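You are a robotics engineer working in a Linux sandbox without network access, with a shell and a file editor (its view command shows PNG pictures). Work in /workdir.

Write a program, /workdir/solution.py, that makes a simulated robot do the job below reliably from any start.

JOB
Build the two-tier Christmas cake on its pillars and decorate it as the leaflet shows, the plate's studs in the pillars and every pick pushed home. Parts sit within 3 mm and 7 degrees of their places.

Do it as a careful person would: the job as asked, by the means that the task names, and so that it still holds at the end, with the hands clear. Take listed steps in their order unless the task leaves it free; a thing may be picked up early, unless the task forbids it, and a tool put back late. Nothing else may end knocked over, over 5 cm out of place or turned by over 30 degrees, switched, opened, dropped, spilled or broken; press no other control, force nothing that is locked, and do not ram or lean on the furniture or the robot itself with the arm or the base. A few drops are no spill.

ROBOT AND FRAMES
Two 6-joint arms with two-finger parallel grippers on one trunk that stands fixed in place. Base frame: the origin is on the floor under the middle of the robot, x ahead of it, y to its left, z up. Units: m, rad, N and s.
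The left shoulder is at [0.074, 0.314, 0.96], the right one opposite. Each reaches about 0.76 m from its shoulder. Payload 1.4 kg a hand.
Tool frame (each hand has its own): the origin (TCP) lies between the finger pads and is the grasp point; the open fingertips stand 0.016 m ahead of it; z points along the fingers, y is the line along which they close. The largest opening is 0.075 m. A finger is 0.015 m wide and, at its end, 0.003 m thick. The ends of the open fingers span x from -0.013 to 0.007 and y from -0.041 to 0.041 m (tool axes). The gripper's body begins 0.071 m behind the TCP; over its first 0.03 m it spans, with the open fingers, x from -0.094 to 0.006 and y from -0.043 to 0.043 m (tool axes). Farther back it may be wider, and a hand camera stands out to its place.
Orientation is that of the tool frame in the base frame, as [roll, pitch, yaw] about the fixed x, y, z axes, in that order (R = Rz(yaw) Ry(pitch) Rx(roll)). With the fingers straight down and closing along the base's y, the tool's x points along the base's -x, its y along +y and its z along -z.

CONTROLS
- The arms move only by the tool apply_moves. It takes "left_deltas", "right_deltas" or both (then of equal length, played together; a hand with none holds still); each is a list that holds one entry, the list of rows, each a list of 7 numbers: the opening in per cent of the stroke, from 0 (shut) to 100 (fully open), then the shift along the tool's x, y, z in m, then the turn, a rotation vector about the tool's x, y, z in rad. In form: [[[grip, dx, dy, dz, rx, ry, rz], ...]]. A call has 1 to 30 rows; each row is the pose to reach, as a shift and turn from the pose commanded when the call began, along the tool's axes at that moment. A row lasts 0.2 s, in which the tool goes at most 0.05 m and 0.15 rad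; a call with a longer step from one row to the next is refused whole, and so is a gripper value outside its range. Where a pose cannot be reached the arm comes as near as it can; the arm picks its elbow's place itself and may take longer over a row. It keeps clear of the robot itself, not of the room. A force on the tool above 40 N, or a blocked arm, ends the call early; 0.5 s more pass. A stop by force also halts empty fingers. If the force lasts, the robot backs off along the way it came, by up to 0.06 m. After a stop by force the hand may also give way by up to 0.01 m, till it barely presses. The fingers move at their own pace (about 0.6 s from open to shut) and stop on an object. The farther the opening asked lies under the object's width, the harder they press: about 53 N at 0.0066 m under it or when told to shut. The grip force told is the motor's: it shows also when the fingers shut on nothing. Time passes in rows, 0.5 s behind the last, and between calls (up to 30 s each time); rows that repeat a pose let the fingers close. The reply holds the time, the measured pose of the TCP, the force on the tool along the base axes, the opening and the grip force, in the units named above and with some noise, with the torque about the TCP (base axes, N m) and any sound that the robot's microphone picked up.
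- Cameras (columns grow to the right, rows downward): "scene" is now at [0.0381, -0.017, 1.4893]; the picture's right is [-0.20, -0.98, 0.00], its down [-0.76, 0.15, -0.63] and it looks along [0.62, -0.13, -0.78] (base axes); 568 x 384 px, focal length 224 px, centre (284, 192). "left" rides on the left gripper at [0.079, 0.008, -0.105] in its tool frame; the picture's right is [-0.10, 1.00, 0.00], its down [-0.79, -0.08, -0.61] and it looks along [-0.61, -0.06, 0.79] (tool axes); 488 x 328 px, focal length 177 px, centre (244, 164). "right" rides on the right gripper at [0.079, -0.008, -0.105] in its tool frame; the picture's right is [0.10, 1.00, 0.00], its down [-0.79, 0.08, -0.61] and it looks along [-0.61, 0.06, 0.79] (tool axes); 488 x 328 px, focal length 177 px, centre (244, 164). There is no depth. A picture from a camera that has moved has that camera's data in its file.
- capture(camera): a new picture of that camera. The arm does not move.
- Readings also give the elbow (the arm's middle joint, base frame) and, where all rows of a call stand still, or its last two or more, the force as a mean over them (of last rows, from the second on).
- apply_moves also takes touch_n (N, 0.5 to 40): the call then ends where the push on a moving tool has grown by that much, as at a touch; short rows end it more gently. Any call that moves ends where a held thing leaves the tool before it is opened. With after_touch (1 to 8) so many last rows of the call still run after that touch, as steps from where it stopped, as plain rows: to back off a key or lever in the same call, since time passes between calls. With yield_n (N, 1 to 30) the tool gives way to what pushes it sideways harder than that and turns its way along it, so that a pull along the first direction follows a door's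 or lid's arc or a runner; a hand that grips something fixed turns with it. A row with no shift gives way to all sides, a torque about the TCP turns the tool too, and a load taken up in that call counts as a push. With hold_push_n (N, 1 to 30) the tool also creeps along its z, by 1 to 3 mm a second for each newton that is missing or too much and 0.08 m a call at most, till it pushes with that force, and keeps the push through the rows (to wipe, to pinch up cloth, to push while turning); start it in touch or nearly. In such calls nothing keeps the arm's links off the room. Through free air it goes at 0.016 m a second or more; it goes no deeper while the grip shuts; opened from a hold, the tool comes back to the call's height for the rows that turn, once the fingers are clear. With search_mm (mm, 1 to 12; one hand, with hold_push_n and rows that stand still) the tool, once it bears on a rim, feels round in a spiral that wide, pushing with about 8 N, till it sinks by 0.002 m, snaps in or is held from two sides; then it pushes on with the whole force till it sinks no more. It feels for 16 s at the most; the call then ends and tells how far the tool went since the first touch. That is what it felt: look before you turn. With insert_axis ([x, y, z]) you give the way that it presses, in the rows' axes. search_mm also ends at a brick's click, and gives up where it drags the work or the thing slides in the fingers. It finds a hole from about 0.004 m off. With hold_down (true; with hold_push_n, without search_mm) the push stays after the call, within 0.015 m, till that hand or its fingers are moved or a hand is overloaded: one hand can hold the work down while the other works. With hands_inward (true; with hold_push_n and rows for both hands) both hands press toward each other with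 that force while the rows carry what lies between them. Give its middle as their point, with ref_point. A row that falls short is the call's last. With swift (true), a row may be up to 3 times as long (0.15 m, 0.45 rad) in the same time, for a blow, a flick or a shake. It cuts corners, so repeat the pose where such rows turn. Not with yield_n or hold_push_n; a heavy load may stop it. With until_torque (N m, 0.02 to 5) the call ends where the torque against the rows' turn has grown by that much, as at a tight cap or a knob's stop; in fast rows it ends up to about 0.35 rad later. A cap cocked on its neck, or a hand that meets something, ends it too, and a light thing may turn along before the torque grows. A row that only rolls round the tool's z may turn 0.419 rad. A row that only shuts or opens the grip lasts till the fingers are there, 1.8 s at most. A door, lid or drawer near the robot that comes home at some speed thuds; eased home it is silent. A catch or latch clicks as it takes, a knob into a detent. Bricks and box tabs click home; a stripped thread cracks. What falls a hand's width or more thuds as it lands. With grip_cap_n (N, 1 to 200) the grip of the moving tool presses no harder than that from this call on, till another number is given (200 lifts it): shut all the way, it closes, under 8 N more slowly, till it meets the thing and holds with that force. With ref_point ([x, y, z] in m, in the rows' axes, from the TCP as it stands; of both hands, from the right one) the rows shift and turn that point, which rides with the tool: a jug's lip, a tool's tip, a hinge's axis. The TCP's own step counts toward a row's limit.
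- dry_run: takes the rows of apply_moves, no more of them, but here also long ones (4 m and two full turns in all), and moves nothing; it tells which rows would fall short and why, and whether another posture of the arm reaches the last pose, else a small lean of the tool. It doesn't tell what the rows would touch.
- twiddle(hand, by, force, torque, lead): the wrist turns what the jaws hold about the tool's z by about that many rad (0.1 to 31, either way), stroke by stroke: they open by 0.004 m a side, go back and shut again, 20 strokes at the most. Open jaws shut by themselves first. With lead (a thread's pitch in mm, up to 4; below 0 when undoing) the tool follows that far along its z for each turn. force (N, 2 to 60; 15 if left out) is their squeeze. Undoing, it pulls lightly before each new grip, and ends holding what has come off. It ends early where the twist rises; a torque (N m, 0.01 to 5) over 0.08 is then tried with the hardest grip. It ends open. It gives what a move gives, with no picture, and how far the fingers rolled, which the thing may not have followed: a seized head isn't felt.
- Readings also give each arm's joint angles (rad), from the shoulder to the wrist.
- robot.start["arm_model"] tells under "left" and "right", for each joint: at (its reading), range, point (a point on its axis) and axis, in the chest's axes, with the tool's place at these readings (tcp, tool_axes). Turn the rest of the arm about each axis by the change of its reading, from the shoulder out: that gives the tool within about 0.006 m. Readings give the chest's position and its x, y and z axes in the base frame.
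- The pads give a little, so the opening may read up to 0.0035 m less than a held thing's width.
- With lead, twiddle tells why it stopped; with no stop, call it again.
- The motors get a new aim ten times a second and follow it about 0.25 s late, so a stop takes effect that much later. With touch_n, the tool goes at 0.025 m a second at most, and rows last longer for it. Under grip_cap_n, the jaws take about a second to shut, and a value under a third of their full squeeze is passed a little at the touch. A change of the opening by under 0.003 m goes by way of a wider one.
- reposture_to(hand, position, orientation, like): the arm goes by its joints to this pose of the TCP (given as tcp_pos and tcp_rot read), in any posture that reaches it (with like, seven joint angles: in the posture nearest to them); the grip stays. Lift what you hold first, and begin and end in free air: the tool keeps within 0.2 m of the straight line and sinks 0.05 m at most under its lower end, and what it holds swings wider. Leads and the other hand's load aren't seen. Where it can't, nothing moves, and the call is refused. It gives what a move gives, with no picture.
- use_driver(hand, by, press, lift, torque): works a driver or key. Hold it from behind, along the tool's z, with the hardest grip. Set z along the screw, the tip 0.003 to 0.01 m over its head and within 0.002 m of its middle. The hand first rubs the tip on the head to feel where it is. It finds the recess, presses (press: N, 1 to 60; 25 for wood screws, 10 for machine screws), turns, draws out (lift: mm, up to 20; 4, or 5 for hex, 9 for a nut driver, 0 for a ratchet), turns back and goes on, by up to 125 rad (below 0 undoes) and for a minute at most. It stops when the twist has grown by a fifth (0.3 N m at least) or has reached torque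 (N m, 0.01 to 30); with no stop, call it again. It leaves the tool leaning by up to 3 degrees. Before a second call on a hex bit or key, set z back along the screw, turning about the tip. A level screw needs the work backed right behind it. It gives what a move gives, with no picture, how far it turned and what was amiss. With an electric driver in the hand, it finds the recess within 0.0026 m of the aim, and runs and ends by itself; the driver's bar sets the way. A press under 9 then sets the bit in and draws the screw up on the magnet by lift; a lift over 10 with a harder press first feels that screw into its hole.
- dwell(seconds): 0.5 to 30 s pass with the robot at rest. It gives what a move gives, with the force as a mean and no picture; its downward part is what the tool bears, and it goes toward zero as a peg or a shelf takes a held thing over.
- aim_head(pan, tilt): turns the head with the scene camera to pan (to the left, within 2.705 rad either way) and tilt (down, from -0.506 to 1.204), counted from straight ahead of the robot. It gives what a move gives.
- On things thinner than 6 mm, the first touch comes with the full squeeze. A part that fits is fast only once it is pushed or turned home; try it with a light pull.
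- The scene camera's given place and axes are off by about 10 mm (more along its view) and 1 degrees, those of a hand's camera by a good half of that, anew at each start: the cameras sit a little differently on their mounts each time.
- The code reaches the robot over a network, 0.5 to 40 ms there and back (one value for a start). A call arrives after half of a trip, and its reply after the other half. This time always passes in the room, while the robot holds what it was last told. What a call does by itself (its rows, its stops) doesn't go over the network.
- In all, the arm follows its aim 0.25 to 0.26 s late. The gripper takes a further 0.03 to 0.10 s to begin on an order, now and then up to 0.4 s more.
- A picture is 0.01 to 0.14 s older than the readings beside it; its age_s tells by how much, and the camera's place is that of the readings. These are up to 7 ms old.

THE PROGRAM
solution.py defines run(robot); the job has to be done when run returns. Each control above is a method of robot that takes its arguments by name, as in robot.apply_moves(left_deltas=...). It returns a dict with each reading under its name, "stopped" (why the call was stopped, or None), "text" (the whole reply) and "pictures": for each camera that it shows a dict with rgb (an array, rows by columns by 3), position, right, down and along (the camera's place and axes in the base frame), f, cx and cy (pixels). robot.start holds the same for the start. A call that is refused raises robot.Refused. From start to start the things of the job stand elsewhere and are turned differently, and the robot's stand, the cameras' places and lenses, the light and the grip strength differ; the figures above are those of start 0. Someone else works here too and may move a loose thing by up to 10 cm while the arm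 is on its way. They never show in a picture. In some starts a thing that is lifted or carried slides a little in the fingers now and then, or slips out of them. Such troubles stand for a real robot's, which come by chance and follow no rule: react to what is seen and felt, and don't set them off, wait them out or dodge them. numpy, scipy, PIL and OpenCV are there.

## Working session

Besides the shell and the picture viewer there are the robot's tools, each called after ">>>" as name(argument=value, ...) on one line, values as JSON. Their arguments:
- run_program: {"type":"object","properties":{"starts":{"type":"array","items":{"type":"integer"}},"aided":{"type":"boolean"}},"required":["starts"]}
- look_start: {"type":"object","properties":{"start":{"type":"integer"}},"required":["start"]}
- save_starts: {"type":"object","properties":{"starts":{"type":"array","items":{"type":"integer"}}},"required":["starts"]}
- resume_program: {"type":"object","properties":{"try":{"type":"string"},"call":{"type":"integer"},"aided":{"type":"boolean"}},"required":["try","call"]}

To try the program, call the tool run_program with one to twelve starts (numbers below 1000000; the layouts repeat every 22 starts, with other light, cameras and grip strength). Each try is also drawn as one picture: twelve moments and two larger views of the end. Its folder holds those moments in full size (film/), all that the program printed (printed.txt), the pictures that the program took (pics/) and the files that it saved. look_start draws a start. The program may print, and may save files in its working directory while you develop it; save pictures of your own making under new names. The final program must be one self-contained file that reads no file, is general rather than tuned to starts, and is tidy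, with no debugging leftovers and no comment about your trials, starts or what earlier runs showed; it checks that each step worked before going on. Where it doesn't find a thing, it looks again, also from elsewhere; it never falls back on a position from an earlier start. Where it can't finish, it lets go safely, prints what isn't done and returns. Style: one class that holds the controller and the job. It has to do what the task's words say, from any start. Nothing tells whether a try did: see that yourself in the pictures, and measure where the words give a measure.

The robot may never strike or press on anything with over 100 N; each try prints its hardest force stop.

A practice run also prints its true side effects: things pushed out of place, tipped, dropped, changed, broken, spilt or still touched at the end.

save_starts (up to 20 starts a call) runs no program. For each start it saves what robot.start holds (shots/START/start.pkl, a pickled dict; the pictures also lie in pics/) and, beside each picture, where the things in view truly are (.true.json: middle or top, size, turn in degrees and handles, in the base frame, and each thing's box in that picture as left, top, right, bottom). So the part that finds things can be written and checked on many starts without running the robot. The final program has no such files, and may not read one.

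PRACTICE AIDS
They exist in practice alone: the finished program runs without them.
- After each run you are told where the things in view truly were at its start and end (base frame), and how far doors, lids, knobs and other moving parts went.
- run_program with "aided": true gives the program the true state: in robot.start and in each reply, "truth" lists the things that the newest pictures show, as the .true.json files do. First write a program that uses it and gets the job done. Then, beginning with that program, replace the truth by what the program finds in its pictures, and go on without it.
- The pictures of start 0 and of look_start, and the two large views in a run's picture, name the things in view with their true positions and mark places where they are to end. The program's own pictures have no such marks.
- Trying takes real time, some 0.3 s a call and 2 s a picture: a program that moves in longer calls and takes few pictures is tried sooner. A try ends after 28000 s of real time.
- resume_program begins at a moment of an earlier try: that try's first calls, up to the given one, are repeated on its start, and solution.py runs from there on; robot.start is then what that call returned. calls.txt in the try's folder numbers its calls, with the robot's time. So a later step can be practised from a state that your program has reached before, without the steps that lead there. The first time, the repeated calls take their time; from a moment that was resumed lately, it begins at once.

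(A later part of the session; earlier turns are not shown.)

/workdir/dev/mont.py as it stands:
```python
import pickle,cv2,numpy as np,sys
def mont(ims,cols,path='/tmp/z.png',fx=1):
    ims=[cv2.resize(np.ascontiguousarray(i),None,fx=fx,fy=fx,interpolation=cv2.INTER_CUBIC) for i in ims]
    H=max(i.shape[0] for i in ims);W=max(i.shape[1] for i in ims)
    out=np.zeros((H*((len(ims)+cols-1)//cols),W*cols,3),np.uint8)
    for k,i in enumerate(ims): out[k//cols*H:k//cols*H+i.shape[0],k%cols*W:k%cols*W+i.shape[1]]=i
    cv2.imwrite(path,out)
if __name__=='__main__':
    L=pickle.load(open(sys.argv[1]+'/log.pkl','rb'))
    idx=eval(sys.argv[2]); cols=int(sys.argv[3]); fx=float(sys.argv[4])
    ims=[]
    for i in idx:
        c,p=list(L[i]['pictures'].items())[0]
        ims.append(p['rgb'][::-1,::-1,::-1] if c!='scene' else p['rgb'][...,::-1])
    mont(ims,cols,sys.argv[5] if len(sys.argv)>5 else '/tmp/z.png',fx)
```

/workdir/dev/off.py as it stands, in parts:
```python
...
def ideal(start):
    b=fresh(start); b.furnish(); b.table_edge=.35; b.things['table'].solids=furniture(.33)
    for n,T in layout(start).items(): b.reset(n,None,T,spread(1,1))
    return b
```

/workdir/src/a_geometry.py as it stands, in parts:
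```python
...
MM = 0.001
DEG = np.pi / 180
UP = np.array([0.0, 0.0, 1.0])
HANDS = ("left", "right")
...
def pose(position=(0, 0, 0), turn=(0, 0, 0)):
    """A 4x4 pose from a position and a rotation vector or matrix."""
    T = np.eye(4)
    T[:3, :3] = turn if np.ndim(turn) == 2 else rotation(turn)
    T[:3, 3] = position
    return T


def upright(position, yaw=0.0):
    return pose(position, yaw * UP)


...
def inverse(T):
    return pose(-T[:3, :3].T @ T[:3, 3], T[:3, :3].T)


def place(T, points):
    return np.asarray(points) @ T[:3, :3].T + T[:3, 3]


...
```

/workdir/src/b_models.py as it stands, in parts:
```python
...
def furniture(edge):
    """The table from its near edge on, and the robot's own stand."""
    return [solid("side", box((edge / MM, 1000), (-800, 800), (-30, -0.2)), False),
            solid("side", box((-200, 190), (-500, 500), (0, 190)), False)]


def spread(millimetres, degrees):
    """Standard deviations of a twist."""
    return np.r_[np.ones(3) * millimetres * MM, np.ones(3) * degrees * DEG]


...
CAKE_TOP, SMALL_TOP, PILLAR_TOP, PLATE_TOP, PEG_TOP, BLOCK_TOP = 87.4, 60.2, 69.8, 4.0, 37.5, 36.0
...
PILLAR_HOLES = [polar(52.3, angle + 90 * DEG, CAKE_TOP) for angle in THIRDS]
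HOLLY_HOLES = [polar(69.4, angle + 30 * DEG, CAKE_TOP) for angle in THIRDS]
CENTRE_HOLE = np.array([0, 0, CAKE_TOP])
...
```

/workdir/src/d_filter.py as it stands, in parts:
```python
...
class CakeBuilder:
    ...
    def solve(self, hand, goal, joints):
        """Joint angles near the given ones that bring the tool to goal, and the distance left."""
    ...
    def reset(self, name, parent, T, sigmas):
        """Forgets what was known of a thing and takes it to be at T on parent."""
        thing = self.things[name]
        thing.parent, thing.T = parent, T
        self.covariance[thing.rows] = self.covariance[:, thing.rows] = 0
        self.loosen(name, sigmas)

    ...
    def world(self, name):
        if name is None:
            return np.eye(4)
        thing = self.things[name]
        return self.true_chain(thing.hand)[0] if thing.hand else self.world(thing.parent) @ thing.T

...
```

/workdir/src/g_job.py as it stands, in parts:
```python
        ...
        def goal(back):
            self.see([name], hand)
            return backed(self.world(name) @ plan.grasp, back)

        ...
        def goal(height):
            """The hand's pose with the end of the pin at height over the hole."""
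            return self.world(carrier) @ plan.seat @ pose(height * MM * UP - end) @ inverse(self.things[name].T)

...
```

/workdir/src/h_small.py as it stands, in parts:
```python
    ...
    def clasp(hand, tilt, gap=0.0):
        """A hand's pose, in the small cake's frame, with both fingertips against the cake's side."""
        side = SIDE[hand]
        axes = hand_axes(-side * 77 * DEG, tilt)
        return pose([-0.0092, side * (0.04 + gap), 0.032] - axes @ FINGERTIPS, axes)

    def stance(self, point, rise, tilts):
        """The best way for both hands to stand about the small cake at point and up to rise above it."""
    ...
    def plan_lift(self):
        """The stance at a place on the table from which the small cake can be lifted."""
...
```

```bash
cd /workdir && cat src/f_survey.py src/g_job.py src/h_small.py src/i_order.py
```

```text
    # ------------------------------------------------------------ finding things

    def furnish(self):
        """Enters the things of the job, as yet far off the table."""
        self.add("table", None, pose(TABLE_Z * UP), np.zeros(6), furniture(0.25))
        for count, name in enumerate(STANDING):
            self.add(name, None, pose((2 + count, 0, TABLE_Z + STANDING[name] * MM)), np.zeros(6), MODELS[name])
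        for name, (x, y, z, yaw) in BLOCK_HOLES.items():
            self.add(name, "block", upright(np.array([x, y, z]) * MM, yaw * DEG), spread((0.7, 0.7, 0.3), (1, 1, 2)),
                     MODELS[kind_of(name)])

    def locate(self, view, name):
        """Finds a standing thing where it was, else near there, else anywhere on the table."""
        T = self.world(name)
        if self.observe(view, name, 0.75):
            return True
        turns = np.arange(-180, 180, 15) * DEG if name == "block" else np.zeros(1)
        near = [T @ pose(turn=turn * UP) for turn in turns if abs(turn) < 65 * DEG]
        anywhere = [upright((x, y, T[2, 3]), turn) for x in (0.47, 0.69) for y in np.arange(-0.44, 0.45, 0.22) for turn in turns]
        return self.search(view, name, near, 0.115) or self.search(view, name, anywhere, 0.115)

    def survey(self):
        """With the arms out of the way, finds all that stands on the table; the head turns for what is missing."""
        for hand in HANDS:
            self.park(hand)
        missing = [name for name in STANDING if self.things[name].parent is None]
        for pan, tilt in ((0, 0.9), (0.35, 1.0), (-0.35, 1.0), (0, 0.7)):
            self.take_reading(self.robot.aim_head(pan=pan, tilt=tilt))
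            view = self.picture("scene")
            missing = [name for name in missing if not self.locate(view, name)]
            if not missing:
                return self.measure_edge(view)
        raise Trouble(f"the {missing[0]} cannot be found")

    def measure_edge(self, view):
        """Finds the table's near edge on the right, where the picture grows lighter from the floor to the top."""
        xs = np.arange(0.2, 0.46, 0.004)
        grid = np.array([[(x, y, TABLE_Z) for x in xs] for y in np.linspace(-0.35, -0.05, 21)])
        light = np.median(sample(view, pixels(view, place(inverse(self.world(view.camera)), grid)))[..., 0], axis=0)
        self.table_edge = xs[gaussian_filter1d(light, 1.5, order=1).argmax()]
        self.things["table"].solids = furniture(self.table_edge - 0.02)

    def see(self, names, *cameras):
        """Looks, twice if need be, and insists on finding the named things."""
        for _ in range(2):
            found = self.look(*cameras)
            names = [name for name in names if name not in found]
            if not names:
                return
            for name in names:
                self.loosen(name, spread(4, 5) if self.things[name].parent else spread((5, 5, 0.5), (0, 0, 3)))
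        raise Trouble(f"the {names[0]} is not seen where it should be")

    # ------------------------------------------------------------ parts that one hand takes

    def hardship(self, hand, T, rise, opening, skip):
        """What it costs that the hand at T, and rise above it, is short of room or of reach."""
        spare = min(self.reach(hand, shifted(T, z * UP))[1] for z in (0, rise))
        if spare < 4 * MM:
            return np.inf
        points = hand_skin(round(opening / MM))
        room = min(self.gap(place(backed(T, back), points), (*skip, *HANDS)) for back in (0, 0.02, 0.04))
        return np.inf if room < MM else 40 * max(0.01 - room, 0) + 40 * max(0.02 - spare, 0)

    def askew(self, hand, T):
        """How far the hand's camera side is turned from facing the arm's base."""
        x, y, _ = T[:3, 1]
        return abs(wrap(np.arctan2(-x, y) - self.outward(hand, T[:3, 3])))

    def grasps(self, name):
        """The ways to hold a part: hand, grasp (in the part's frame) and cost."""
        kind, thing = KINDS[kind_of(name)], self.things[name]
        if thing.parent in HANDS:
            return [(thing.parent, inverse(thing.T), 0.0)]
        found = []
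        for hand, tilt, (turn, point) in product(HANDS, np.arange(15, 71, 5) * DEG, kind.holds):
            axes = hand_axes(turn * DEG, tilt)
            grasp = pose((point - axes @ kind.pad) * MM, axes)
            askew = self.askew(hand, self.world(name) @ grasp)
            if askew < 65 * DEG:
                found.append((hand, grasp, tilt + 0.7 * askew ** 2))
        return found

    def plan(self, names, carrier, seat):
        """The best part, hand, grasp and turn of the seat for filling a seat on carrier."""
        kind, base, options, known = KINDS[kind_of(names[0])], self.world(carrier), [], {}
        seats = [seat @ pose(turn=spin * DEG * UP) for spin in range(0, 360, kind.period)]
        for name in names:
            for (hand, grasp, cost), turned_seat in product(self.grasps(name), seats):
                askew = self.askew(hand, base @ turned_seat @ grasp)
                if askew < 65 * DEG:
                    options.append(Record(name=name, hand=hand, grasp=grasp, carrier=carrier, seat=turned_seat,
                                          cost=cost + 0.7 * askew ** 2))
        best = Record(cost=np.inf)
        for option in sorted(options, key=lambda option: option.cost):
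            ends = [(self.world(option.name), kind.draw + 15), (base @ option.seat, kind.pin + 20)]
            if self.things[option.name].parent in HANDS:
                ends = [(shifted(base @ option.seat, 5 * MM * UP), kind.pin + 12)]
            for T, rise in ends:
                if option.cost < best.cost:
                    key = option.hand, (T @ option.grasp).round(4).tobytes()
                    if key not in known:
                        known[key] = self.hardship(option.hand, T @ option.grasp, rise * MM, kind.opening * MM, [option.name])
                    option.cost += known[key]
            best = min(best, option, key=lambda option: option.cost)
        if best.cost == np.inf:
            raise Trouble(f"no hand can take the {kind_of(names[0])} to its place")
        return best

    def grips(self, hand, name):
        least, most = KINDS[kind_of(name)].width
        return least * MM < self.arms[hand].opening < most * MM

    def pick(self, plan):
        name, hand, kind = plan.name, plan.hand, KINDS[kind_of(plan.name)]

        def goal(back):
            self.see([name], hand)
            return backed(self.world(name) @ plan.grasp, back)

        if self.world(name)[1, 3] * SIDE[hand] < 0:
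            self.park(OTHER[hand])
        self.set_grip(hand, kind.opening * MM)
        self.travel(hand, backed(self.world(name) @ plan.grasp, 0.07))
        self.slide(hand, goal(0.035))
        self.slide(hand, goal(0.015))
        grasp = goal(0)
        way = (grasp - backed(grasp, 1))[:3, 3]
        for _ in range(3):
            if not self.creep({hand: grasp}, 2.5 * MM, way / length(way)):
                raise Trouble(f"the fingers do not get round the {name}")
            grasp = goal(0)
            self.say('at grasp', to_twist(inverse(grasp) @ self.world(hand)) * [1e3, 1e3, 1e3, 57, 57, 57])
            if length((grasp - self.world(hand))[:3, 3]) < 1.8 * MM:
                break
        self.set_grip(hand, 0, kind.force)
        self.loosen(name, spread(0.7, (1.5, 1.5, 5)))
        if not self.grips(hand, name):
            raise Trouble(f"the fingers have shut to {self.arms[hand].opening / MM:.0f} mm on the {name}")
        self.attach(name, hand)
        self.arms[hand].load = name
        self.look(hand)
        self.slide(hand, shifted(self.world(hand), (kind.draw + 15) * MM * UP), 0.006)
        self.slacken(hand, 1)
        self.see([name], hand)
        self.say('in hand', self.arms[hand].opening * 1e3, to_twist(plan.grasp @ self.things[name].T) * [1e3, 1e3, 1e3, 57, 57, 57], self.truth_of(name))

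    def slacken(self, hand, amount):
        """Allows for the load having slid or swung between the pads."""
        self.loosen(self.arms[hand].load, amount * spread((1, 0.2, 1), (0.7, 2.5, 0.7)), self.world(hand))

    def insert(self, plan):
        name, hand, kind, carrier = plan.name, plan.hand, KINDS[kind_of(plan.name)], plan.carrier
        other, end = OTHER[hand], -kind.pin * MM * UP

        def goal(height):
            """The hand's pose with the end of the pin at height over the hole."""
            return self.world(carrier) @ plan.seat @ pose(height * MM * UP - end) @ inverse(self.things[name].T)

        def lower(height, step, most, gain=0.5):
            self.creep({hand: goal(height)}, step * MM, most=most * MM, point=place(self.things[name].T, end), gain=gain)

        def look():
            """How far the end of the pin is seen to be beside the hole and over its mouth, in mm."""
            self.slacken(hand, 0.3)
            self.see([name, carrier], hand, other)
            T = inverse(self.world(carrier) @ plan.seat) @ self.world(name)
            self.say('tip', place(T, end) * 1e3, 'lean', rotation_vector(T) / DEG, self.reading[hand + '_force'], self.truth_of(name))
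            x, y, z = place(T, end) / MM
            return np.hypot(x, y), z

        self.travel(hand, goal(20))
        self.watch(other, place(self.world(carrier) @ plan.seat, 0.02 * UP), [goal(-kind.pin), goal(20)])
        self.slacken(hand, 1)
        for _ in range(4):
            look()
            self.slide(hand, goal(14))
            look()
            lower(6, 1.5, 7)
            if look()[0] > 2:
                lower(4, 0.6, 7)
                look()
            lower(-5, 1.5, 12)
            self.loosen(carrier, YIELDING)
            beside, over = look()
            if over < -2.5 or beside < 1.3:
                break
            self.slide(hand, goal(20))
            self.loosen(carrier, YIELDING)
        else:
            raise Trouble(f"the {name} does not find its hole")
        for _ in range(4):
            clear = distance_to(self.things[carrier].solids, place(inverse(self.world(carrier)) @ goal(-kind.pin),
                                                                   self.hand_points(hand, loaded=False)), 2 * MM)
            depth = min(kind.pin + 1, kind.pin + clear / MM)
            lower(-depth, 3, 14)
            self.loosen(carrier, YIELDING)
            if look()[1] < 1.8 - depth:
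                break
        self.release(hand, carrier)
        self.loosen(carrier, YIELDING)
        self.see([name], hand, other)
        self.tell(name, to_twist(inverse(plan.seat) @ self.things[name].T) * [1e3, 1e3, 1e3, 57, 57, 57], self.truth_of(name))
        self.confirm(name, carrier, plan.seat)

    def release(self, hand, carrier):
        """Leaves the load on carrier and backs off."""
        name = self.arms[hand].load
        self.attach(name, carrier)
        self.arms[hand].load = None
        self.set_grip(hand, KINDS[kind_of(name)].opening * MM)
        self.slide(hand, backed(self.world(hand), 0.04))
        self.loosen(name, spread(0.7, 1.5))

    def confirm(self, name, carrier, seat):
        """Takes a part as seated if that is how it is seen."""
        off = inverse(self.world(carrier) @ seat) @ self.world(name)
        if length(off[:2, 3]) > 3 * MM or off[2, 3] > 2.2 * MM or lean_of(off) > 6 * DEG:
            raise Trouble(f"the {name} is not home")
        self.seated[name] = seat
        self.constrain(name, carrier, seat @ pose(turn=yaw_of(off) * UP), spread(0.5, (0.7, 0.7, 20)))

    def fill(self, kind, carrier, seat):
        """Puts a part of a kind into a seat; one that has left the block goes before the others."""
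        names = [name for name in self.things if kind_of(name) == kind and name not in self.seated]
        names = [name for name in names if self.things[name].parent != "block"] or names
        plan = self.plan(names, carrier, seat)
        self.tell(plan.name, plan.hand, 'tilt %.0f cost %.2f' % (180 - lean_of(plan.grasp) / DEG, plan.cost), self.reading['time'])
        if not self.arms[plan.hand].load:
            self.pick(plan)
            plan = self.plan([plan.name], carrier, seat)
        self.insert(plan)

    # ------------------------------------------------------------ the small cake, which is too wide for one hand

    @staticmethod
    def clasp(hand, tilt, gap=0.0):
        """A hand's pose, in the small cake's frame, with both fingertips against the cake's side."""
        side = SIDE[hand]
        axes = hand_axes(-side * 77 * DEG, tilt)
        return pose([-0.0092, side * (0.04 + gap), 0.032] - axes @ FINGERTIPS, axes)

    def stance(self, point, rise, tilts):
        """The best way for both hands to stand about the small cake at point and up to rise above it."""
        best = Record(cost=np.inf)
        for tilt, yaw in sorted(product(tilts * DEG, np.arange(-24, 25, 6) * DEG), key=lambda way: way[0] + way[1] ** 2):
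            cost = tilt + yaw ** 2
            for hand, gap in product(HANDS, (0.02, -0.005)):
                if cost < best.cost:
                    T = upright(point, yaw) @ self.clasp(hand, tilt, gap)
                    cost += self.hardship(hand, T, rise, CLASP, ["small cake"])
            if cost < best.cost:
                best = Record(cost=cost, point=point, tilt=tilt, yaw=yaw)
        return best

    def plan_lift(self):
        """The stance at a place on the table from which the small cake can be lifted."""
        here, tilts = self.world("small cake")[:3, 3], np.array([56])
        best = self.stance(here, 0.06, tilts)
        best.cost -= 0.3
        for x, y in product((0.075, 0.1, 0.125), np.arange(-0.29, -0.1, 0.03)):
            point = np.array([self.table_edge + x, y, TABLE_Z])
            way = np.linspace(here, point, 12)[2:] + 0.012 * UP
            if self.gap(way, ("small cake", "table", *HANDS), 0.09) > 0.07:
                option = self.stance(point, 0.06, tilts)
                option.cost += 0.3 * length(point - here)
                best = min(best, option, key=lambda stance: stance.cost)
        if best.cost == np.inf:
            raise Trouble("the hands cannot get round the small cake")
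        return best

    def drag(self, goal):
        """Hooks the right hand's fingers behind the small cake and draws it over the table."""
        name, hand, arm = "small cake", "right", self.arms["right"]

        def hook(point, out, up, tilt):
            x, y, _ = self.world(name)[:3, 3] - goal
            yaw = np.arctan2(y, x)
            axes = hand_axes(yaw, tilt)
            return pose(point + polar(0.0415 + out, yaw, 0.059 + up) - axes @ [0.007, 0, -0.012], axes)

        def steepest(point, up):
            for tilt in np.arange(10, 72, 3) * DEG:
                if self.joints_for(hand, hook(point, 0.008, up, tilt), 0.012) is not None:
                    return tilt
            raise Trouble("the small cake is out of reach")

        start = self.world(name)[:3, 3]
        tilt = steepest(start, 0.035)
        self.set_grip(hand, 0.05)
        self.travel(hand, hook(start, -0.04, 0.07, tilt))
        self.see([name], hand)
        start = self.world(name)[:3, 3]
        self.slide(hand, hook(start, 0.008, 0.035, tilt))
        self.slide(hand, hook(start, 0.006, 0, tilt))
        for point in np.linspace(start, goal, int(length(goal - start) / 0.07) + 2)[1:]:
            arm.push = 2 * (goal - start) / length(goal - start) - 2 * ramp(tilt, 35 * DEG, 55 * DEG) * UP
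            tilt = max(steepest(point, 0), tilt - 15 * DEG)
            self.say('lag', tilt / DEG, self.slide(hand, hook(point, 0, 0, tilt), learn=0) * 1e3, self.reading['right_force'])
        arm.push = np.zeros(3)
        self.slide(hand, hook(goal, 0.012, 0.005, tilt))
        self.slide(hand, hook(goal, 0.012, 0.07, tilt))
        self.reset(name, None, pose(goal), spread((12, 12, 0.2), 0.05))
        self.watch(hand, goal)
        self.see([name], hand)
        self.tell('dragged', goal * 1e3, self.truth_of(name))

    def carry(self, stance, height=0.0, gap=0.0, squeeze=0.0, weight=0.0):
        """Moves both hands together to a stance, raised by height."""
        T = upright(stance.point + height * UP, stance.yaw)
        goals = {hand: T @ self.clasp(hand, stance.tilt, gap) for hand in HANDS}
        count = max(len(between(self.world(hand), goal)) for hand, goal in goals.items())
        paths, tips = {}, pose(FINGERTIPS)
        for hand, goal in goals.items():
            self.arms[hand].push = T[:3, :3] @ [0, -SIDE[hand] * squeeze, weight / 2]
            way = between(self.world(hand) @ tips, goal @ tips, count=count)
            paths[hand] = self.track(hand, [step @ inverse(tips) for step in way])
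        self.follow(paths, 0.0 if squeeze else 0.7)
        self.say('carry', T[:3, 3] * 1e3, gap * 1e3, squeeze, 'span', self.span() * 1e3, *[((goals[h] - self.world(h))[:3, 3] * 1e3, self.reading[h + '_force']) for h in HANDS])

    def span(self):
        return length(place(self.world("left") - self.world("right"), FINGERTIPS))

    def fetch(self):
        """Brings the small cake to where both hands can lift it."""
        for _ in range(3):
            stance = self.plan_lift()
            self.tell('plan', stance.point * 1e3, stance.yaw / DEG, stance.cost, self.reading['time'])
            if length(stance.point - self.world("small cake")[:3, 3]) < MM:
                return stance
            self.drag(stance.point)
        raise Trouble("the small cake does not come within reach")

    def see_held(self):
        """Looks at the small cake between the hands; tells how far it has sunk in them."""
        self.loosen("small cake", spread(1.5, (1.5, 1.5, 0)))
        self.see(["small cake"], *HANDS)
        tips = [place(inverse(self.world("small cake")) @ self.world(hand), FINGERTIPS) for hand in HANDS]
        self.say('held', (self.world('small cake') - self.world('plate'))[:3, 3] * 1e3, rotation_vector(self.world('small cake')) / DEG, *[t * 1e3 for t in tips], self.truth_of('small cake'), self.reading['time'])
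        return np.mean(tips, axis=0)[2] - 0.032

    def over_peg(self):
        """How far the small cake is seen to be beside the peg and over its top, in mm."""
        self.see_held()
        x, y, z = (inverse(self.world("plate")) @ self.world("small cake"))[:3, 3] / MM
        return np.hypot(x, y), z - PEG_TOP

    def steer(self, height, step, gain=0.5):
        """Brings the small cake upright to a height over the peg, at an even squeeze."""
        cake, slack = self.world("small cake"), self.span() - SPAN
        goal = upright(place(self.world("plate"), (PEG_TOP + height) * MM * UP), yaw_of(cake))
        held = {hand: shifted(inverse(cake) @ self.world(hand), [0, -SIDE[hand] * slack / 2, 0]) for hand in HANDS}
        self.creep({hand: goal @ held[hand] for hand in HANDS}, step * MM, most=0.012, point=FINGERTIPS, gain=gain)

    def thread(self):
        """Sets the mouth of the small cake's hole on the peg."""
        self.over_peg()
        for _ in range(4):
            for height in (9, 5, 5, 5):
                self.steer(height, 1.5)
                if self.over_peg()[0] < 1.8 and height == 5:
                    break
            for _ in range(2):
                self.steer(-6, 1.5, 0.35)
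                beside, over = self.over_peg()
                if over < -3 and beside < 3.5:
                    return
        raise Trouble("the small cake does not find the peg")

    def let_go(self):
        """Eases the hands apart. The hole under the small cake only takes the peg once the squeeze is off."""
        for _ in range(6):
            across = place(self.world("left") - self.world("right"), FINGERTIPS) / self.span()
            self.command({hand: [shifted(arm.command, k * MM * (2 * SIDE[hand] * across - UP)) for k in range(1, 5)]
                          for hand, arm in self.arms.items()})
            self.say('let go', self.span() * 1e3, *[self.reading[h + '_force'] for h in HANDS])
            if self.span() > 0.095:
                break

    def stack(self):
        """Takes the small cake between the fingertips of both hands and sets it on the plate."""
        name, seat = "small cake", pose(PLATE_TOP * MM * UP)
        start = self.fetch()
        end = self.stance(place(self.world("plate"), seat[:3, 3]) + 0.025 * UP, 0.03, np.arange(56, 81, 3))
        if end.cost == np.inf:
            raise Trouble("the hands cannot take the small cake to its place")
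        self.tell('end', end.tilt / DEG, end.yaw / DEG, end.cost)
        high = Record(point=np.r_[start.point[:2], end.point[2]], tilt=end.tilt, yaw=start.yaw)
        for hand in HANDS[::-1]:
            self.set_grip(hand, CLASP)
            self.travel(hand, upright(start.point + 0.06 * UP, start.yaw) @ self.clasp(hand, start.tilt, 0.025), False)
            self.see([name], hand)
            start.point = self.world(name)[:3, 3]
        self.carry(start, 0, 0.02)
        self.see([name], *HANDS)
        start.point = self.world(name)[:3, 3]
        self.carry(start, 0, 0.012)
        self.carry(start, 0, 0, SQUEEZE)
        self.reset(name, "right", inverse(self.world("right")) @ upright(start.point, start.yaw), spread(4, (3, 3, 0.5)))
        vars(self.things[name]).update(vars(SQUEEZED))
        try:
            self.carry(start, 0.025, 0, SQUEEZE, WEIGHT)
            if self.see_held() > 0.016:
                raise Trouble("the small cake slides in the hands")
            self.carry(high, 0.025, 0, SQUEEZE, WEIGHT)
            height = 0.025 + max(self.see_held(), 0)
            self.carry(high, height, 0, SQUEEZE, WEIGHT) if height > 0.035 else None
            self.carry(end, height, 0, SQUEEZE, WEIGHT)
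            self.thread()
        finally:
            pass
        self.let_go()
        vars(self.things[name]).update(solids=MODELS[name], error=MODEL_ERROR)
        self.reset(name, "plate", seat, spread(3, 3))
        self.carry(end, 0, 0.02)
        self.see([name], *HANDS)
        self.tell('released', to_twist(inverse(seat) @ self.things[name].T) * [1e3, 1e3, 1e3, 57, 57, 57], self.truth_of(name))
        self.confirm(name, "plate", seat)

    # ------------------------------------------------------------ the order of work, and setbacks

    def back_off(self):
        """Notes what the hands have lost and takes them out of close quarters."""
        for hand, arm in self.arms.items():
            arm.push = np.zeros(3)
            if arm.load:
                self.set_grip(hand, 0, KINDS[kind_of(arm.load)].force)
                if arm.opening < 5 * MM:
                    self.tell('LOST', arm.load, self.truth_of(arm.load))
                    self.attach(arm.load, None)
                    self.lost, arm.load = arm.load, None
            if not arm.load and arm.opening < 0.035:
                self.set_grip(hand, 0.044)
            for _ in range(6):
                here = self.world(hand)
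                if self.room(hand, here, HANDS) > 0.012:
                    break
                self.slide(hand, shifted(here, 0.02 * UP) if arm.load else backed(here, 0.025))

    def recover(self, name):
        """Looks for a part that has left the fingers in the holes where it may have stayed."""
        last = self.world(name)
        holes = [("block", pose(np.array(hole[:3]) * MM)) for hole in BLOCK_HOLES.values()]
        holes += [("cake", pose(hole * MM)) for hole in (CENTRE_HOLE, *HOLLY_HOLES, *PILLAR_HOLES)]
        carrier, seat = min(holes, key=lambda hole: length((self.world(hole[0]) @ hole[1] - last)[:2, 3]))
        self.reset(name, carrier, upright(seat[:3, 3], yaw_of(inverse(self.world(carrier)) @ last)), spread((1, 1, 5), (3, 3, 15)))
        self.watch("left", self.world(name)[:3, 3])
        self.see([name], "left")

    def persist(self, step, *arguments):
        """Does a step; after a setback it takes stock and begins that step again."""
        for attempt in range(ATTEMPTS):
            try:
                if attempt:
                    self.back_off()
                    self.survey()
                    if self.lost:
                        self.recover(self.lost)
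                        self.lost = None
                return step(*arguments)
            except Trouble as trouble:
                print(f"Setback: {trouble}.")
                self.tell('TROUBLE', trouble, self.reading['time'])
                self.checkpoint('trouble%d' % self.robot.calls)
        raise Trouble("it went wrong too often")

    def size_up(self):
        """Finds all things, and brings each arm into line with the large cake."""
        self.survey()
        for hand in HANDS[::-1]:
            self.watch(hand, place(self.world("cake"), CENTRE_HOLE * MM))
            self.see(["cake"], hand)

    def set_plate(self):
        if self.things["plate"].parent is None:
            self.watch("right", self.world("plate")[:3, 3])
            view = self.picture("right")
            self.take_in(view)
            if not self.search(view, "plate", [self.world("plate")], 0.01):
                raise Trouble("the plate is not seen where it should be")
        self.fill("plate", "cake", pose((CAKE_TOP + PILLAR_TOP) * MM * UP))

    def build(self):
        self.lost = None
        self.furnish()
        self.persist(self.size_up)
        for kind, holes in (("tree", [CENTRE_HOLE]), ("holly", HOLLY_HOLES), ("pillar", PILLAR_HOLES)):
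            self.checkpoint(kind)
            for hole in sorted(holes, key=lambda hole: -length(place(self.world("cake"), hole * MM) - self.arms["left"].points[0])):
                self.persist(self.fill, kind, "cake", pose(hole * MM))
        self.checkpoint('plate')
        self.persist(self.set_plate)
        self.checkpoint('small')
        self.persist(self.stack)
        self.checkpoint('flake')
        self.persist(self.fill, "snowflake", "small cake", pose(SMALL_TOP * MM * UP))
        for hand in HANDS:
            self.park(hand)
```

```bash
cd /workdir && cat dev/harness.py dev/off.py dev/show.py dev/blob.py dev/lg.sh dev/build.py; cat /tmp/t7.py /tmp/v1.py /tmp/plans2.py; ls tries 2>/dev/null | tail -30; ls
```

```text
import os, pickle, time
np.set_printoptions(precision=1, suppress=True, linewidth=200, formatter={'float': lambda x: '%.1f' % x})
TRUE = {'large fruit cake': 'cake', 'separator plate': 'plate', 'small fruit cake': 'small cake', 'pillar block': 'block',
        'cake pillar': 'pillar', 'holly pick': 'holly', 'sugar fir tree': 'tree', 'snowflake topper': 'snowflake'}


class Spy:
    def __init__(s, robot): s.r = robot; s.start = robot.start; s.Refused = robot.Refused; s.calls = 0; s.truth = robot.start.get('truth'); s.log = []
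    def __getattr__(s, n):
        def call(**k):
            s.calls += 1
            r = getattr(s.r, n)(**k)
            if 'truth' in r: s.truth = r['truth']
            if r.get('stopped'): open('log.txt', 'a').write('c%d == STOPPED %s\n' % (s.calls, r['stopped']))
            t = r.get('text', '')
            for w in ('sound', 'click', 'thud', 'hear'):
                if w in t:
                    open('log.txt', 'a').write('c%d == SOUND %s\n' % (s.calls, [l for l in t.splitlines() if w in l])); break
            s.log.append((n, k, r))
            return r
        return call


def draw(b, view, fits={}, k=3):
    im = cv2.resize((255 * (view.image / 255) ** .8)[..., ::-1].astype('u1'), None, fx=k, fy=k, interpolation=cv2.INTER_CUBIC)
    C = inverse(b.world(view.camera))
    for name, t in b.things.items():
        if not t.solids: continue
        others = [(x.solids, C @ b.world(o)) for o, x in b.things.items() if o != name and x.solids]
        l = outline(view, t.solids, C @ b.world(name), others)
        for u in pixels(view, place(C @ b.world(name), l.points)): cv2.circle(im, tuple(((u + .5) * k).astype(int)), 1, (255, 0, 0), -1)
    return im[::-1, ::-1] if view.camera != 'scene camera' else im


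class Dev(CakeBuilder):
    verbose = False
    def __init__(s, robot):
        s.shots = 0; s.notes = ''; s.states = []
        super().__init__(Spy(robot))
    def make_view(s, camera, picture):
        s.view = super().make_view(camera, picture); return s.view
    def fit(s, view, name):
        r = super().fit(view, name)
        if r is not None: s.notes += ' %s:%d/%.2f/%.1f' % (name.replace(' ', ''), r.count, r.support, r.surprise)
        return r
    def observe(s, view, name, support):
        r = super().observe(view, name, support)
        if r is False: s.notes += '!'
        return r
    def picture(s, c):
        v = super().picture(c); v.raw = s.robot.log[-1][2]['pictures'][c]; v.truth = s.robot.truth; v.call = s.robot.calls; s.robot.log = []
        return v
    def record(s, view):
        if not hasattr(view, 'raw') or hasattr(view, 'done'): return
        s.flush(); view.done = True; s.pending = view
        s.states.append((pickle.dumps(({n: (t.parent, t.T, t.rows) for n, t in s.things.items()}, s.covariance, s.arms)), view.camera[:-7], view.raw, view.truth))
    def take_in(s, view):
        s.record(view); return super().take_in(view)
    def locate(s, view, name):
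        s.record(view); return super().locate(view, name)
    def flush(s):
        if getattr(s, 'pending', None) is None: return
        open('fits.txt', 'a').write('#%d c%d %s%s\n' % (s.shots, s.pending.call, s.pending.camera[:-7], s.notes))
        s.shots += 1; s.pending = None; s.notes = ''
    def look(s, *cameras):
        r = super().look(*cameras); s.flush(); return r
    def truth_of(s, name):
        T = s.world(name); c = [t for t in s.robot.truth or [] if name.startswith(TRUE.get(t['name'], '?'))]
        if not c: return 'unseen'
        t = min(c, key=lambda t: length(np.array(t['centre']) - T[:3, 3]))
        P = np.vstack([x.points for x in s.things[name].solids]); mid = (P.max(0) + P.min(0)) / 2
        return 'true %s tilt %s yaw %s | est %s lean %.1f yaw %.0f' % (t['centre'], t['tilt'], t['yaw'], ' '.join('%.4f' % v for v in place(T, mid)), lean_of(T) / DEG, yaw_of(T) / DEG)
    def felt(s, h):
        a = s.arms[h]; return (s.solve(h, a.command, a.joints)[0] - a.joints) * 1e3
    def save(s): pickle.dump(s.states, open('states.pkl', 'wb'))
    def say(s, *a): open('log.txt', 'a').write('#%d c%d ' % (s.shots, s.robot.calls) + ' '.join('%.1f' % x if isinstance(x, float) else str(x) for x in a) + '\n')
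    def tell(s, *a): s.say('==', *a)
    def checkpoint(s, tag):
        s.flush(); d = {k: v for k, v in vars(s).items() if k not in ('robot', 'states', 'view', 'pending')}
        pickle.dump((s.robot.calls, d), open('ck_%s.pkl' % tag, 'wb')); s.say('checkpoint', tag)


def resumed(robot, blob):
    import base64, zlib
    calls, d = pickle.loads(zlib.decompress(base64.b85decode(blob)))
    b = Dev.__new__(Dev); vars(b).update(d); b.robot = Spy(robot); b.robot.calls = calls; b.states = []; b.shots = 0
    for n, t in b.things.items():
        if kind_of(n) in MODELS: t.solids = MODELS[kind_of(n)]
        t.error = MODEL_ERROR
    b.take_reading(robot.start)
    return b
import sys,pickle,json,glob,time,os; sys.path.insert(0,'/workdir/dev')
from mont import mont
for f in sorted(glob.glob('/workdir/src/[a-y]_*.py'))[:3]: exec(compile(open(f).read(),f,'exec'))
exec(compile(''.join(open(f).read() for f in sorted(glob.glob('/workdir/src/[a-y]_*.py'))[3:]),'cls','exec'))
exec(open('/workdir/dev/harness.py').read())
def fresh(start): return CakeBuilder(Record(start=pickle.load(open(f'/workdir/shots/{start}/start.pkl','rb'))))
def truths(start): return json.load(open(f'/workdir/shots/{start}/pics/000_scene.true.json'))['things']
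def restore(run,i,start=None):
    S=pickle.load(open(f'/workdir/runs/{run}/states.pkl','rb')) if isinstance(run,str) else run
    state,c,pic,truth=S[i]; things,cov,arms=pickle.loads(state); b=fresh(0); b.arms=arms; b.covariance=cov
    for n,(p,T,rows) in things.items():
        k=kind_of(n)
        b.things[n]=Record(parent=p,T=T,rows=rows,hand=n[:-4] if n.endswith(' arm') else None,solids=hand_solids(round(arms[n].opening/MM,1)) if n in HANDS else furniture(.33) if n=='table' else SQUEEZED.solids if n=='small cake' and p=='right' else MODELS.get(k,()),error=SQUEEZED.error if n=='small cake' and p=='right' else MODEL_ERROR)
    return b,b.make_view(c,pic),truth
def replay(run,first,last,start=None,show=None):
    """carries the filter through the pictures of a run (joints from the pictures)"""
    S=pickle.load(open(f'/workdir/runs/{run}/states.pkl','rb')); b,v,t=restore(S,first); b.__class__=Dev; ims=[]
    for i in range(first,last+1):
        arms=pickle.loads(S[i][0])[2]
        for h in HANDS:
            b.note_joints(h,arms[h].joints); b.arms[h].opening=arms[h].opening; b.things[h].solids=hand_solids(round(arms[h].opening/MM,1))
        v=CakeBuilder.make_view(b,S[i][1],S[i][2]); b.notes=''; t0=time.time(); b.take_in(v); print('#%d %s%s %.1fs'%(i,S[i][1],b.notes,time.time()-t0)); ims.append(draw(b,v))
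    return b,ims
def relook(S,i):
    b,v,t=restore(S,i); b.__class__=Dev; b.notes=''; b.take_in(v); return b,v,'#%d %s%s'%(i,S[i][1],b.notes)
def layout(start):
    d={}
    for f in glob.glob(f'/workdir/shots/{start}/pics/*.true.json'):
        for t in json.load(open(f))['things']: d[TRUE[t['name']]]=t
    L={n:upright([*d[n]['centre'][:2],TABLE_Z+STANDING[n]*MM],d[n]['yaw']*DEG) for n in STANDING if n in d}
    if 'block' not in L: L['block']=upright([*d['tree']['centre'][:2],TABLE_Z],d['tree']['yaw']*DEG)@pose((.03,.0116,0))
    return L
def ideal(start):
    b=fresh(start); b.furnish(); b.table_edge=.35; b.things['table'].solids=furniture(.33)
    for n,T in layout(start).items(): b.reset(n,None,T,spread(1,1))
    return b
"""show.py run 'idx list' cols half [raw]: crops about the hand's TCP"""
exec(open('/workdir/dev/off.py').read())
run=sys.argv[1]; S=pickle.load(open(f'/workdir/runs/{run}/states.pkl','rb')); ims=[]; half=int(sys.argv[4]); mode=sys.argv[5] if len(sys.argv)>5 else 'o'
name=sys.argv[6] if len(sys.argv)>6 else None
for i in eval(sys.argv[2]):
    b,v,t=relook(S,i); print(t[:300])
    o=draw(b,v); raw=cv2.resize((255*(v.image/255)**.8)[...,::-1].astype('u1'),None,fx=3,fy=3,interpolation=cv2.INTER_CUBIC)
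    u=np.array([244,164.]) if v.camera!='scene camera' else np.array([284,192.])
    if name: u=pixels(v,(inverse(b.world(v.camera))@b.world(name))[:3,3])
    if v.camera!='scene camera': raw=raw[::-1,::-1]; u=np.array([488,328])-u
    for m in mode:
        im=o if m=='o' else raw
        if half: 
            im=cv2.getRectSubPix(np.ascontiguousarray(im),(half*6,half*6),tuple(map(float,u*3))); im=cv2.resize(im,(380,380),interpolation=cv2.INTER_CUBIC)
        else: im=cv2.resize(im,None,fx=.45,fy=.45,interpolation=cv2.INTER_AREA)
        im=np.ascontiguousarray(im); cv2.putText(im,str(i),(5,20),0,.7,(0,255,255),2); ims.append(im)
mont(ims,int(sys.argv[3]))
"""blob.py run tag [state index] -> /tmp/blob.py; prints the call to resume from"""
import sys,pickle,zlib,base64,re
calls,d=pickle.load(open(f'/workdir/runs/{sys.argv[1]}/ck_{sys.argv[2]}.pkl','rb'))
if len(sys.argv)>3:
    i=int(sys.argv[3]); S=pickle.load(open(f'/workdir/runs/{sys.argv[1]}/states.pkl','rb'))
    things,d['covariance'],d['arms']=pickle.loads(S[i][0])
    for n,(p,T,rows) in things.items(): d['things'][n].parent,d['things'][n].T=p,T
    L=open(f'/workdir/runs/{sys.argv[1]}/fits.txt').read().splitlines(); calls=int(L[i].split()[1][1:]); print(L[i][:60])
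    while i+1<len(L) and int(L[i+1].split()[1][1:])==calls+1: i+=1; calls+=1
for n,t in d['things'].items():
    if n!='table' and t.solids: t.solids=()
for a in d['arms'].values(): a.opening=None
d['reading']={}
open('/tmp/blob.py','w').write('BLOB=%r\n'%base64.b85encode(zlib.compress(pickle.dumps((calls,d))))); print('call',calls)
#!/bin/bash
# lg.sh run from-call to-call
awk -v a=$2 -v b=$3 '{c=($1 ~ /^#/)?$2:$1; sub("c","",c); if (c+0>=a && c+0<=b) print}' /workdir/runs/$1/log.txt | grep -v checkpoint | sed -e 's/; the commanded pose.*//' -e 's/array(//g' | cut -c1-${4:-200}
import sys,glob
parts=sorted(glob.glob('/workdir/src/[a-z]_*.py'))
s=''.join(open(p).read() for p in parts if not (len(sys.argv)>1 and p.endswith('z_run.py')))
for p in sys.argv[1:]: s+='\n\n'+open(p).read()
open('/workdir/solution.py','w').write(s)
def run(robot):
    b = Dev(robot)
    try:
        b.build()
    except Trouble as e:
        b.tell('GAVE UP', e, b.reading['time'])
    finally:
        b.flush(); b.save()
class V(Dev):
    W=.038; DELTA=13*DEG
    def pinch(s,hand,tilt,gap=0.0):
        side=SIDE[hand]; yaw=-side*(np.pi/2-s.DELTA); axes=hand_axes(yaw,tilt)
        u=np.sqrt(.045**2-(s.W/2)**2)
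        return pose(polar(-u,yaw,.032)+[0,side*gap,0]-axes@[-.0039,0,.016],axes)
    def note(s,tag):
        s.robot.capture(camera='left'); L,R=[place(s.world(h),[-.0039,0,.016])*1e3 for h in HANDS]
        s.say(tag,L,R,'sep',L[1]-R[1],s.truth_of('small cake'),s.reading['time'])

def run(robot):
    b=resumed(robot,BLOB); b.__class__=V; name='small cake'
    try:
        b.see([name],'right')
        plan=Record(tilt=56*DEG,first=0*DEG,last=0)
        src=lambda: upright(b.world(name)[:3,3],plan.first)
        for hand in HANDS[::-1]:
            b.set_grip(hand,b.W)
            b.travel(hand,shifted(src(),0.06*UP)@b.pinch(hand,plan.tilt,0.025),False)
            b.see([name],hand)
        b.carry(plan,src(),0.02); b.see([name],*HANDS)
        start=src()
        b.carry(plan,start,0.012); b.note('near')
        b.carry(plan,start,0,6.0); b.note('squeezed')
        b.carry(plan,shifted(start,.025*UP),0,6.0,5.0); b.note('lifted'); b.look(*HANDS)
        b.take_reading(b.robot.dwell(seconds=10)); b.note('dwelt')
        b.carry(plan,shifted(start,.04*UP),0,6.0,5.0); b.note('up')
        b.carry(plan,shifted(start,.025*UP),0,6.0,5.0); b.note('down')
        b.carry(plan,shifted(start,.012*UP),0,6.0,2.0); b.note('down')
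        b.carry(plan,shifted(start,.012*UP),0.025); b.note('free')
    except Trouble as e:
        b.tell('GAVE UP',e)
    finally:
        b.flush(); b.save()
exec(open('/workdir/dev/off.py').read())
for s in eval(sys.argv[1]):
    b=ideal(s); b.table_edge=.36; b.things['table'].solids=furniture(.34)
    C=b.world('cake')
    b.reset('plate','cake',pose((CAKE_TOP+PILLAR_TOP+1.5)*MM*UP),spread(1,1))
    for k in range(3): b.reset('pillar %d'%(k+1),'cake',pose(PILLAR_HOLES[k]*MM),spread(1,1)); b.reset('holly %d'%(k+1),'cake',pose(HOLLY_HOLES[k]*MM),spread(1,1))
    b.reset('tree','cake',pose(CENTRE_HOLE*MM),spread(1,1))
    t0=time.time()
    try:
        a=b.plan_lift(); t1=time.time(); e=b.stance(place(b.world('plate'),PLATE_TOP*MM*UP)+.025*UP,.03,np.arange(56,81,3))
        sp=[min(b.reach(h,upright(np.r_[a.point[:2],z],a.yaw)@b.clasp(h,t,g))[1] for h in HANDS)*1e3 for z,t,g in ((.74,a.tilt,.02),(.8,a.tilt,.025),(.86,(a.tilt+e.tilt)/2,0),(.965,e.tilt,0))]
        print(s,C[:2,3]*1e3,'start',a.point[:2]*1e3,'yaw %.0f cost %.2f'%(a.yaw/DEG,a.cost),'| end tilt %.0f yaw %.0f cost %.2f'%(e.tilt/DEG,e.yaw/DEG,e.cost),np.array(sp),'%.1f %.1f s'%(t1-t0,time.time()-t1))
    except Trouble as e: print(s,e)
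dev
pics
runs
shots
solution.py
src
start0
```

```bash
cd /workdir && cat > /tmp/plans3.py <<'E'
exec(open('/workdir/dev/off.py').read())
np.set_printoptions(formatter={'float': lambda x: '%.2f' % x})
def setup(s):
    b=ideal(s); b.table_edge=.36; b.things['table'].solids=furniture(.34)
    b.reset('plate','cake',pose((CAKE_TOP+PILLAR_TOP+1.5)*MM*UP),spread(1,1))
    for k in range(3): b.reset('pillar %d'%(k+1),'cake',pose(PILLAR_HOLES[k]*MM),spread(1,1)); b.reset('holly %d'%(k+1),'cake',pose(HOLLY_HOLES[k]*MM),spread(1,1))
    b.reset('tree','cake',pose(CENTRE_HOLE*MM),spread(1,1))
    return b
def J(b,hand,goal):
    arm=b.arms[hand]; flange=goal@inverse(b.things[hand].T); o=place(flange,(0,0,-.19))-arm.points[0]
    j,miss=b.solve(hand,flange,np.array([-np.arctan2(o[1],o[0]),.6,1.5,.2,np.pi/2,0])); return j,miss*1e3
if __name__=='__main__' and len(sys.argv)>1:
  for s in eval(sys.argv[1]):
    b=setup(s)
    a=b.plan_lift(); e=b.stance(place(b.world('plate'),PLATE_TOP*MM*UP)+.025*UP,.03,np.arange(56,81,3))
    print(s,a.point,a.yaw/DEG,'end',e.point,e.tilt/DEG,e.yaw/DEG)
    for p,y,t in ((a.point,a.yaw,a.tilt),(np.r_[a.point[:2],.86],a.yaw,a.tilt),(np.r_[a.point[:2],.95],a.yaw,a.tilt),(np.r_[a.point[:2],.95],a.yaw,e.tilt),(np.r_[a.point[:2],.95],e.yaw,e.tilt),(e.point,e.yaw,e.tilt)):
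        print('   ',p,'%.0f %.0f'%(y/DEG,t/DEG),*['%s %.1f'%J(b,h,upright(p,y)@b.clasp(h,t)) for h in HANDS])
E
python3 /tmp/plans3.py '[0,3,17]'
```

```text
0 [0.46 -0.17 0.74] 0.0 end [0.57 0.03 0.93] 56.0 0.0
    [0.46 -0.17 0.74] 0 56 [0.70 0.92 1.62 -0.27 1.05 -0.40] 0.0 [-0.09 0.67 2.00 0.28 0.61 -1.33] 0.0
    [0.46 -0.17 0.86] 0 56 [0.70 0.67 1.52 0.08 1.05 -0.40] 0.0 [-0.09 0.39 1.86 0.69 0.61 -1.33] 0.0
    [0.46 -0.17 0.95] 0 56 [0.70 0.59 1.29 0.39 1.05 -0.40] 0.0 [-0.09 0.30 1.61 1.03 0.61 -1.33] 0.0
    [0.46 -0.17 0.95] 0 56 [0.70 0.59 1.29 0.39 1.05 -0.40] 0.0 [-0.09 0.30 1.61 1.03 0.61 -1.33] 0.0
    [0.46 -0.17 0.95] 0 56 [0.70 0.59 1.29 0.39 1.05 -0.40] 0.0 [-0.09 0.30 1.61 1.03 0.61 -1.33] 0.0
    [0.57 0.03 0.93] 0 56 [0.23 0.71 1.12 0.73 0.73 -0.85] 0.0 [0.33 0.76 1.05 0.66 0.79 -0.73] 0.0
3 [0.43 -0.29 0.74] 0.0 end [0.55 -0.04 0.93] 56.0 0.0
    [0.43 -0.29 0.74] 0 56 [0.90 1.16 1.14 -0.08 1.21 -0.26] 0.0 [-0.42 0.78 1.78 0.86 0.62 -1.92] 0.0
    [0.43 -0.29 0.86] 0 56 [0.90 0.96 1.02 0.23 1.21 -0.26] 0.0 [-0.42 0.54 1.64 1.24 0.62 -1.92] 0.0
    [0.43 -0.29 0.95] 0 56 [0.90 0.97 0.65 0.60 1.21 -0.26] 0.0 [-0.42 0.47 1.38 1.54 0.62 -1.92] 13.4
    [0.43 -0.29 0.95] 0 56 [0.90 0.97 0.65 0.60 1.21 -0.26] 0.0 [-0.42 0.47 1.38 1.54 0.62 -1.92] 13.4
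    [0.43 -0.29 0.95] 0 56 [0.90 0.97 0.65 0.60 1.21 -0.26] 0.0 [-0.42 0.47 1.38 1.54 0.62 -1.92] 13.4
    [0.55 -0.04 0.93] 0 56 [0.38 0.69 1.18 0.57 0.82 -0.68] 0.0 [0.21 0.62 1.28 0.69 0.72 -0.88] 0.0
17 [0.48 -0.26 0.74] 0.0 end [0.60 -0.07 0.93] 65.0 0.0
    [0.48 -0.26 0.74] 0 56 [0.80 1.21 1.03 0.00 1.13 -0.33] 0.0 [-0.31 0.85 1.64 0.77 0.60 -1.71] 0.0
    [0.48 -0.26 0.86] 0 56 [0.80 1.03 0.89 0.32 1.13 -0.33] 0.0 [-0.31 0.63 1.49 1.14 0.60 -1.71] 0.0
    [0.48 -0.26 0.95] 0 56 [0.80 1.15 0.28 0.80 1.13 -0.33] 0.7 [-0.31 0.57 1.22 1.47 0.60 -1.71] 0.0
    [0.48 -0.26 0.95] 0 65 [0.78 0.87 0.95 0.26 1.06 -0.26] 0.0 [-0.35 0.63 1.22 1.54 0.45 -1.86] 7.9
    [0.48 -0.26 0.95] 0 65 [0.78 0.87 0.95 0.26 1.06 -0.26] 0.0 [-0.35 0.63 1.22 1.54 0.45 -1.86] 7.9
    [0.60 -0.07 0.93] 0 65 [0.37 0.86 1.00 0.40 0.72 -0.56] 0.0 [0.10 0.77 1.12 0.66 0.54 -0.90] 0.0
```

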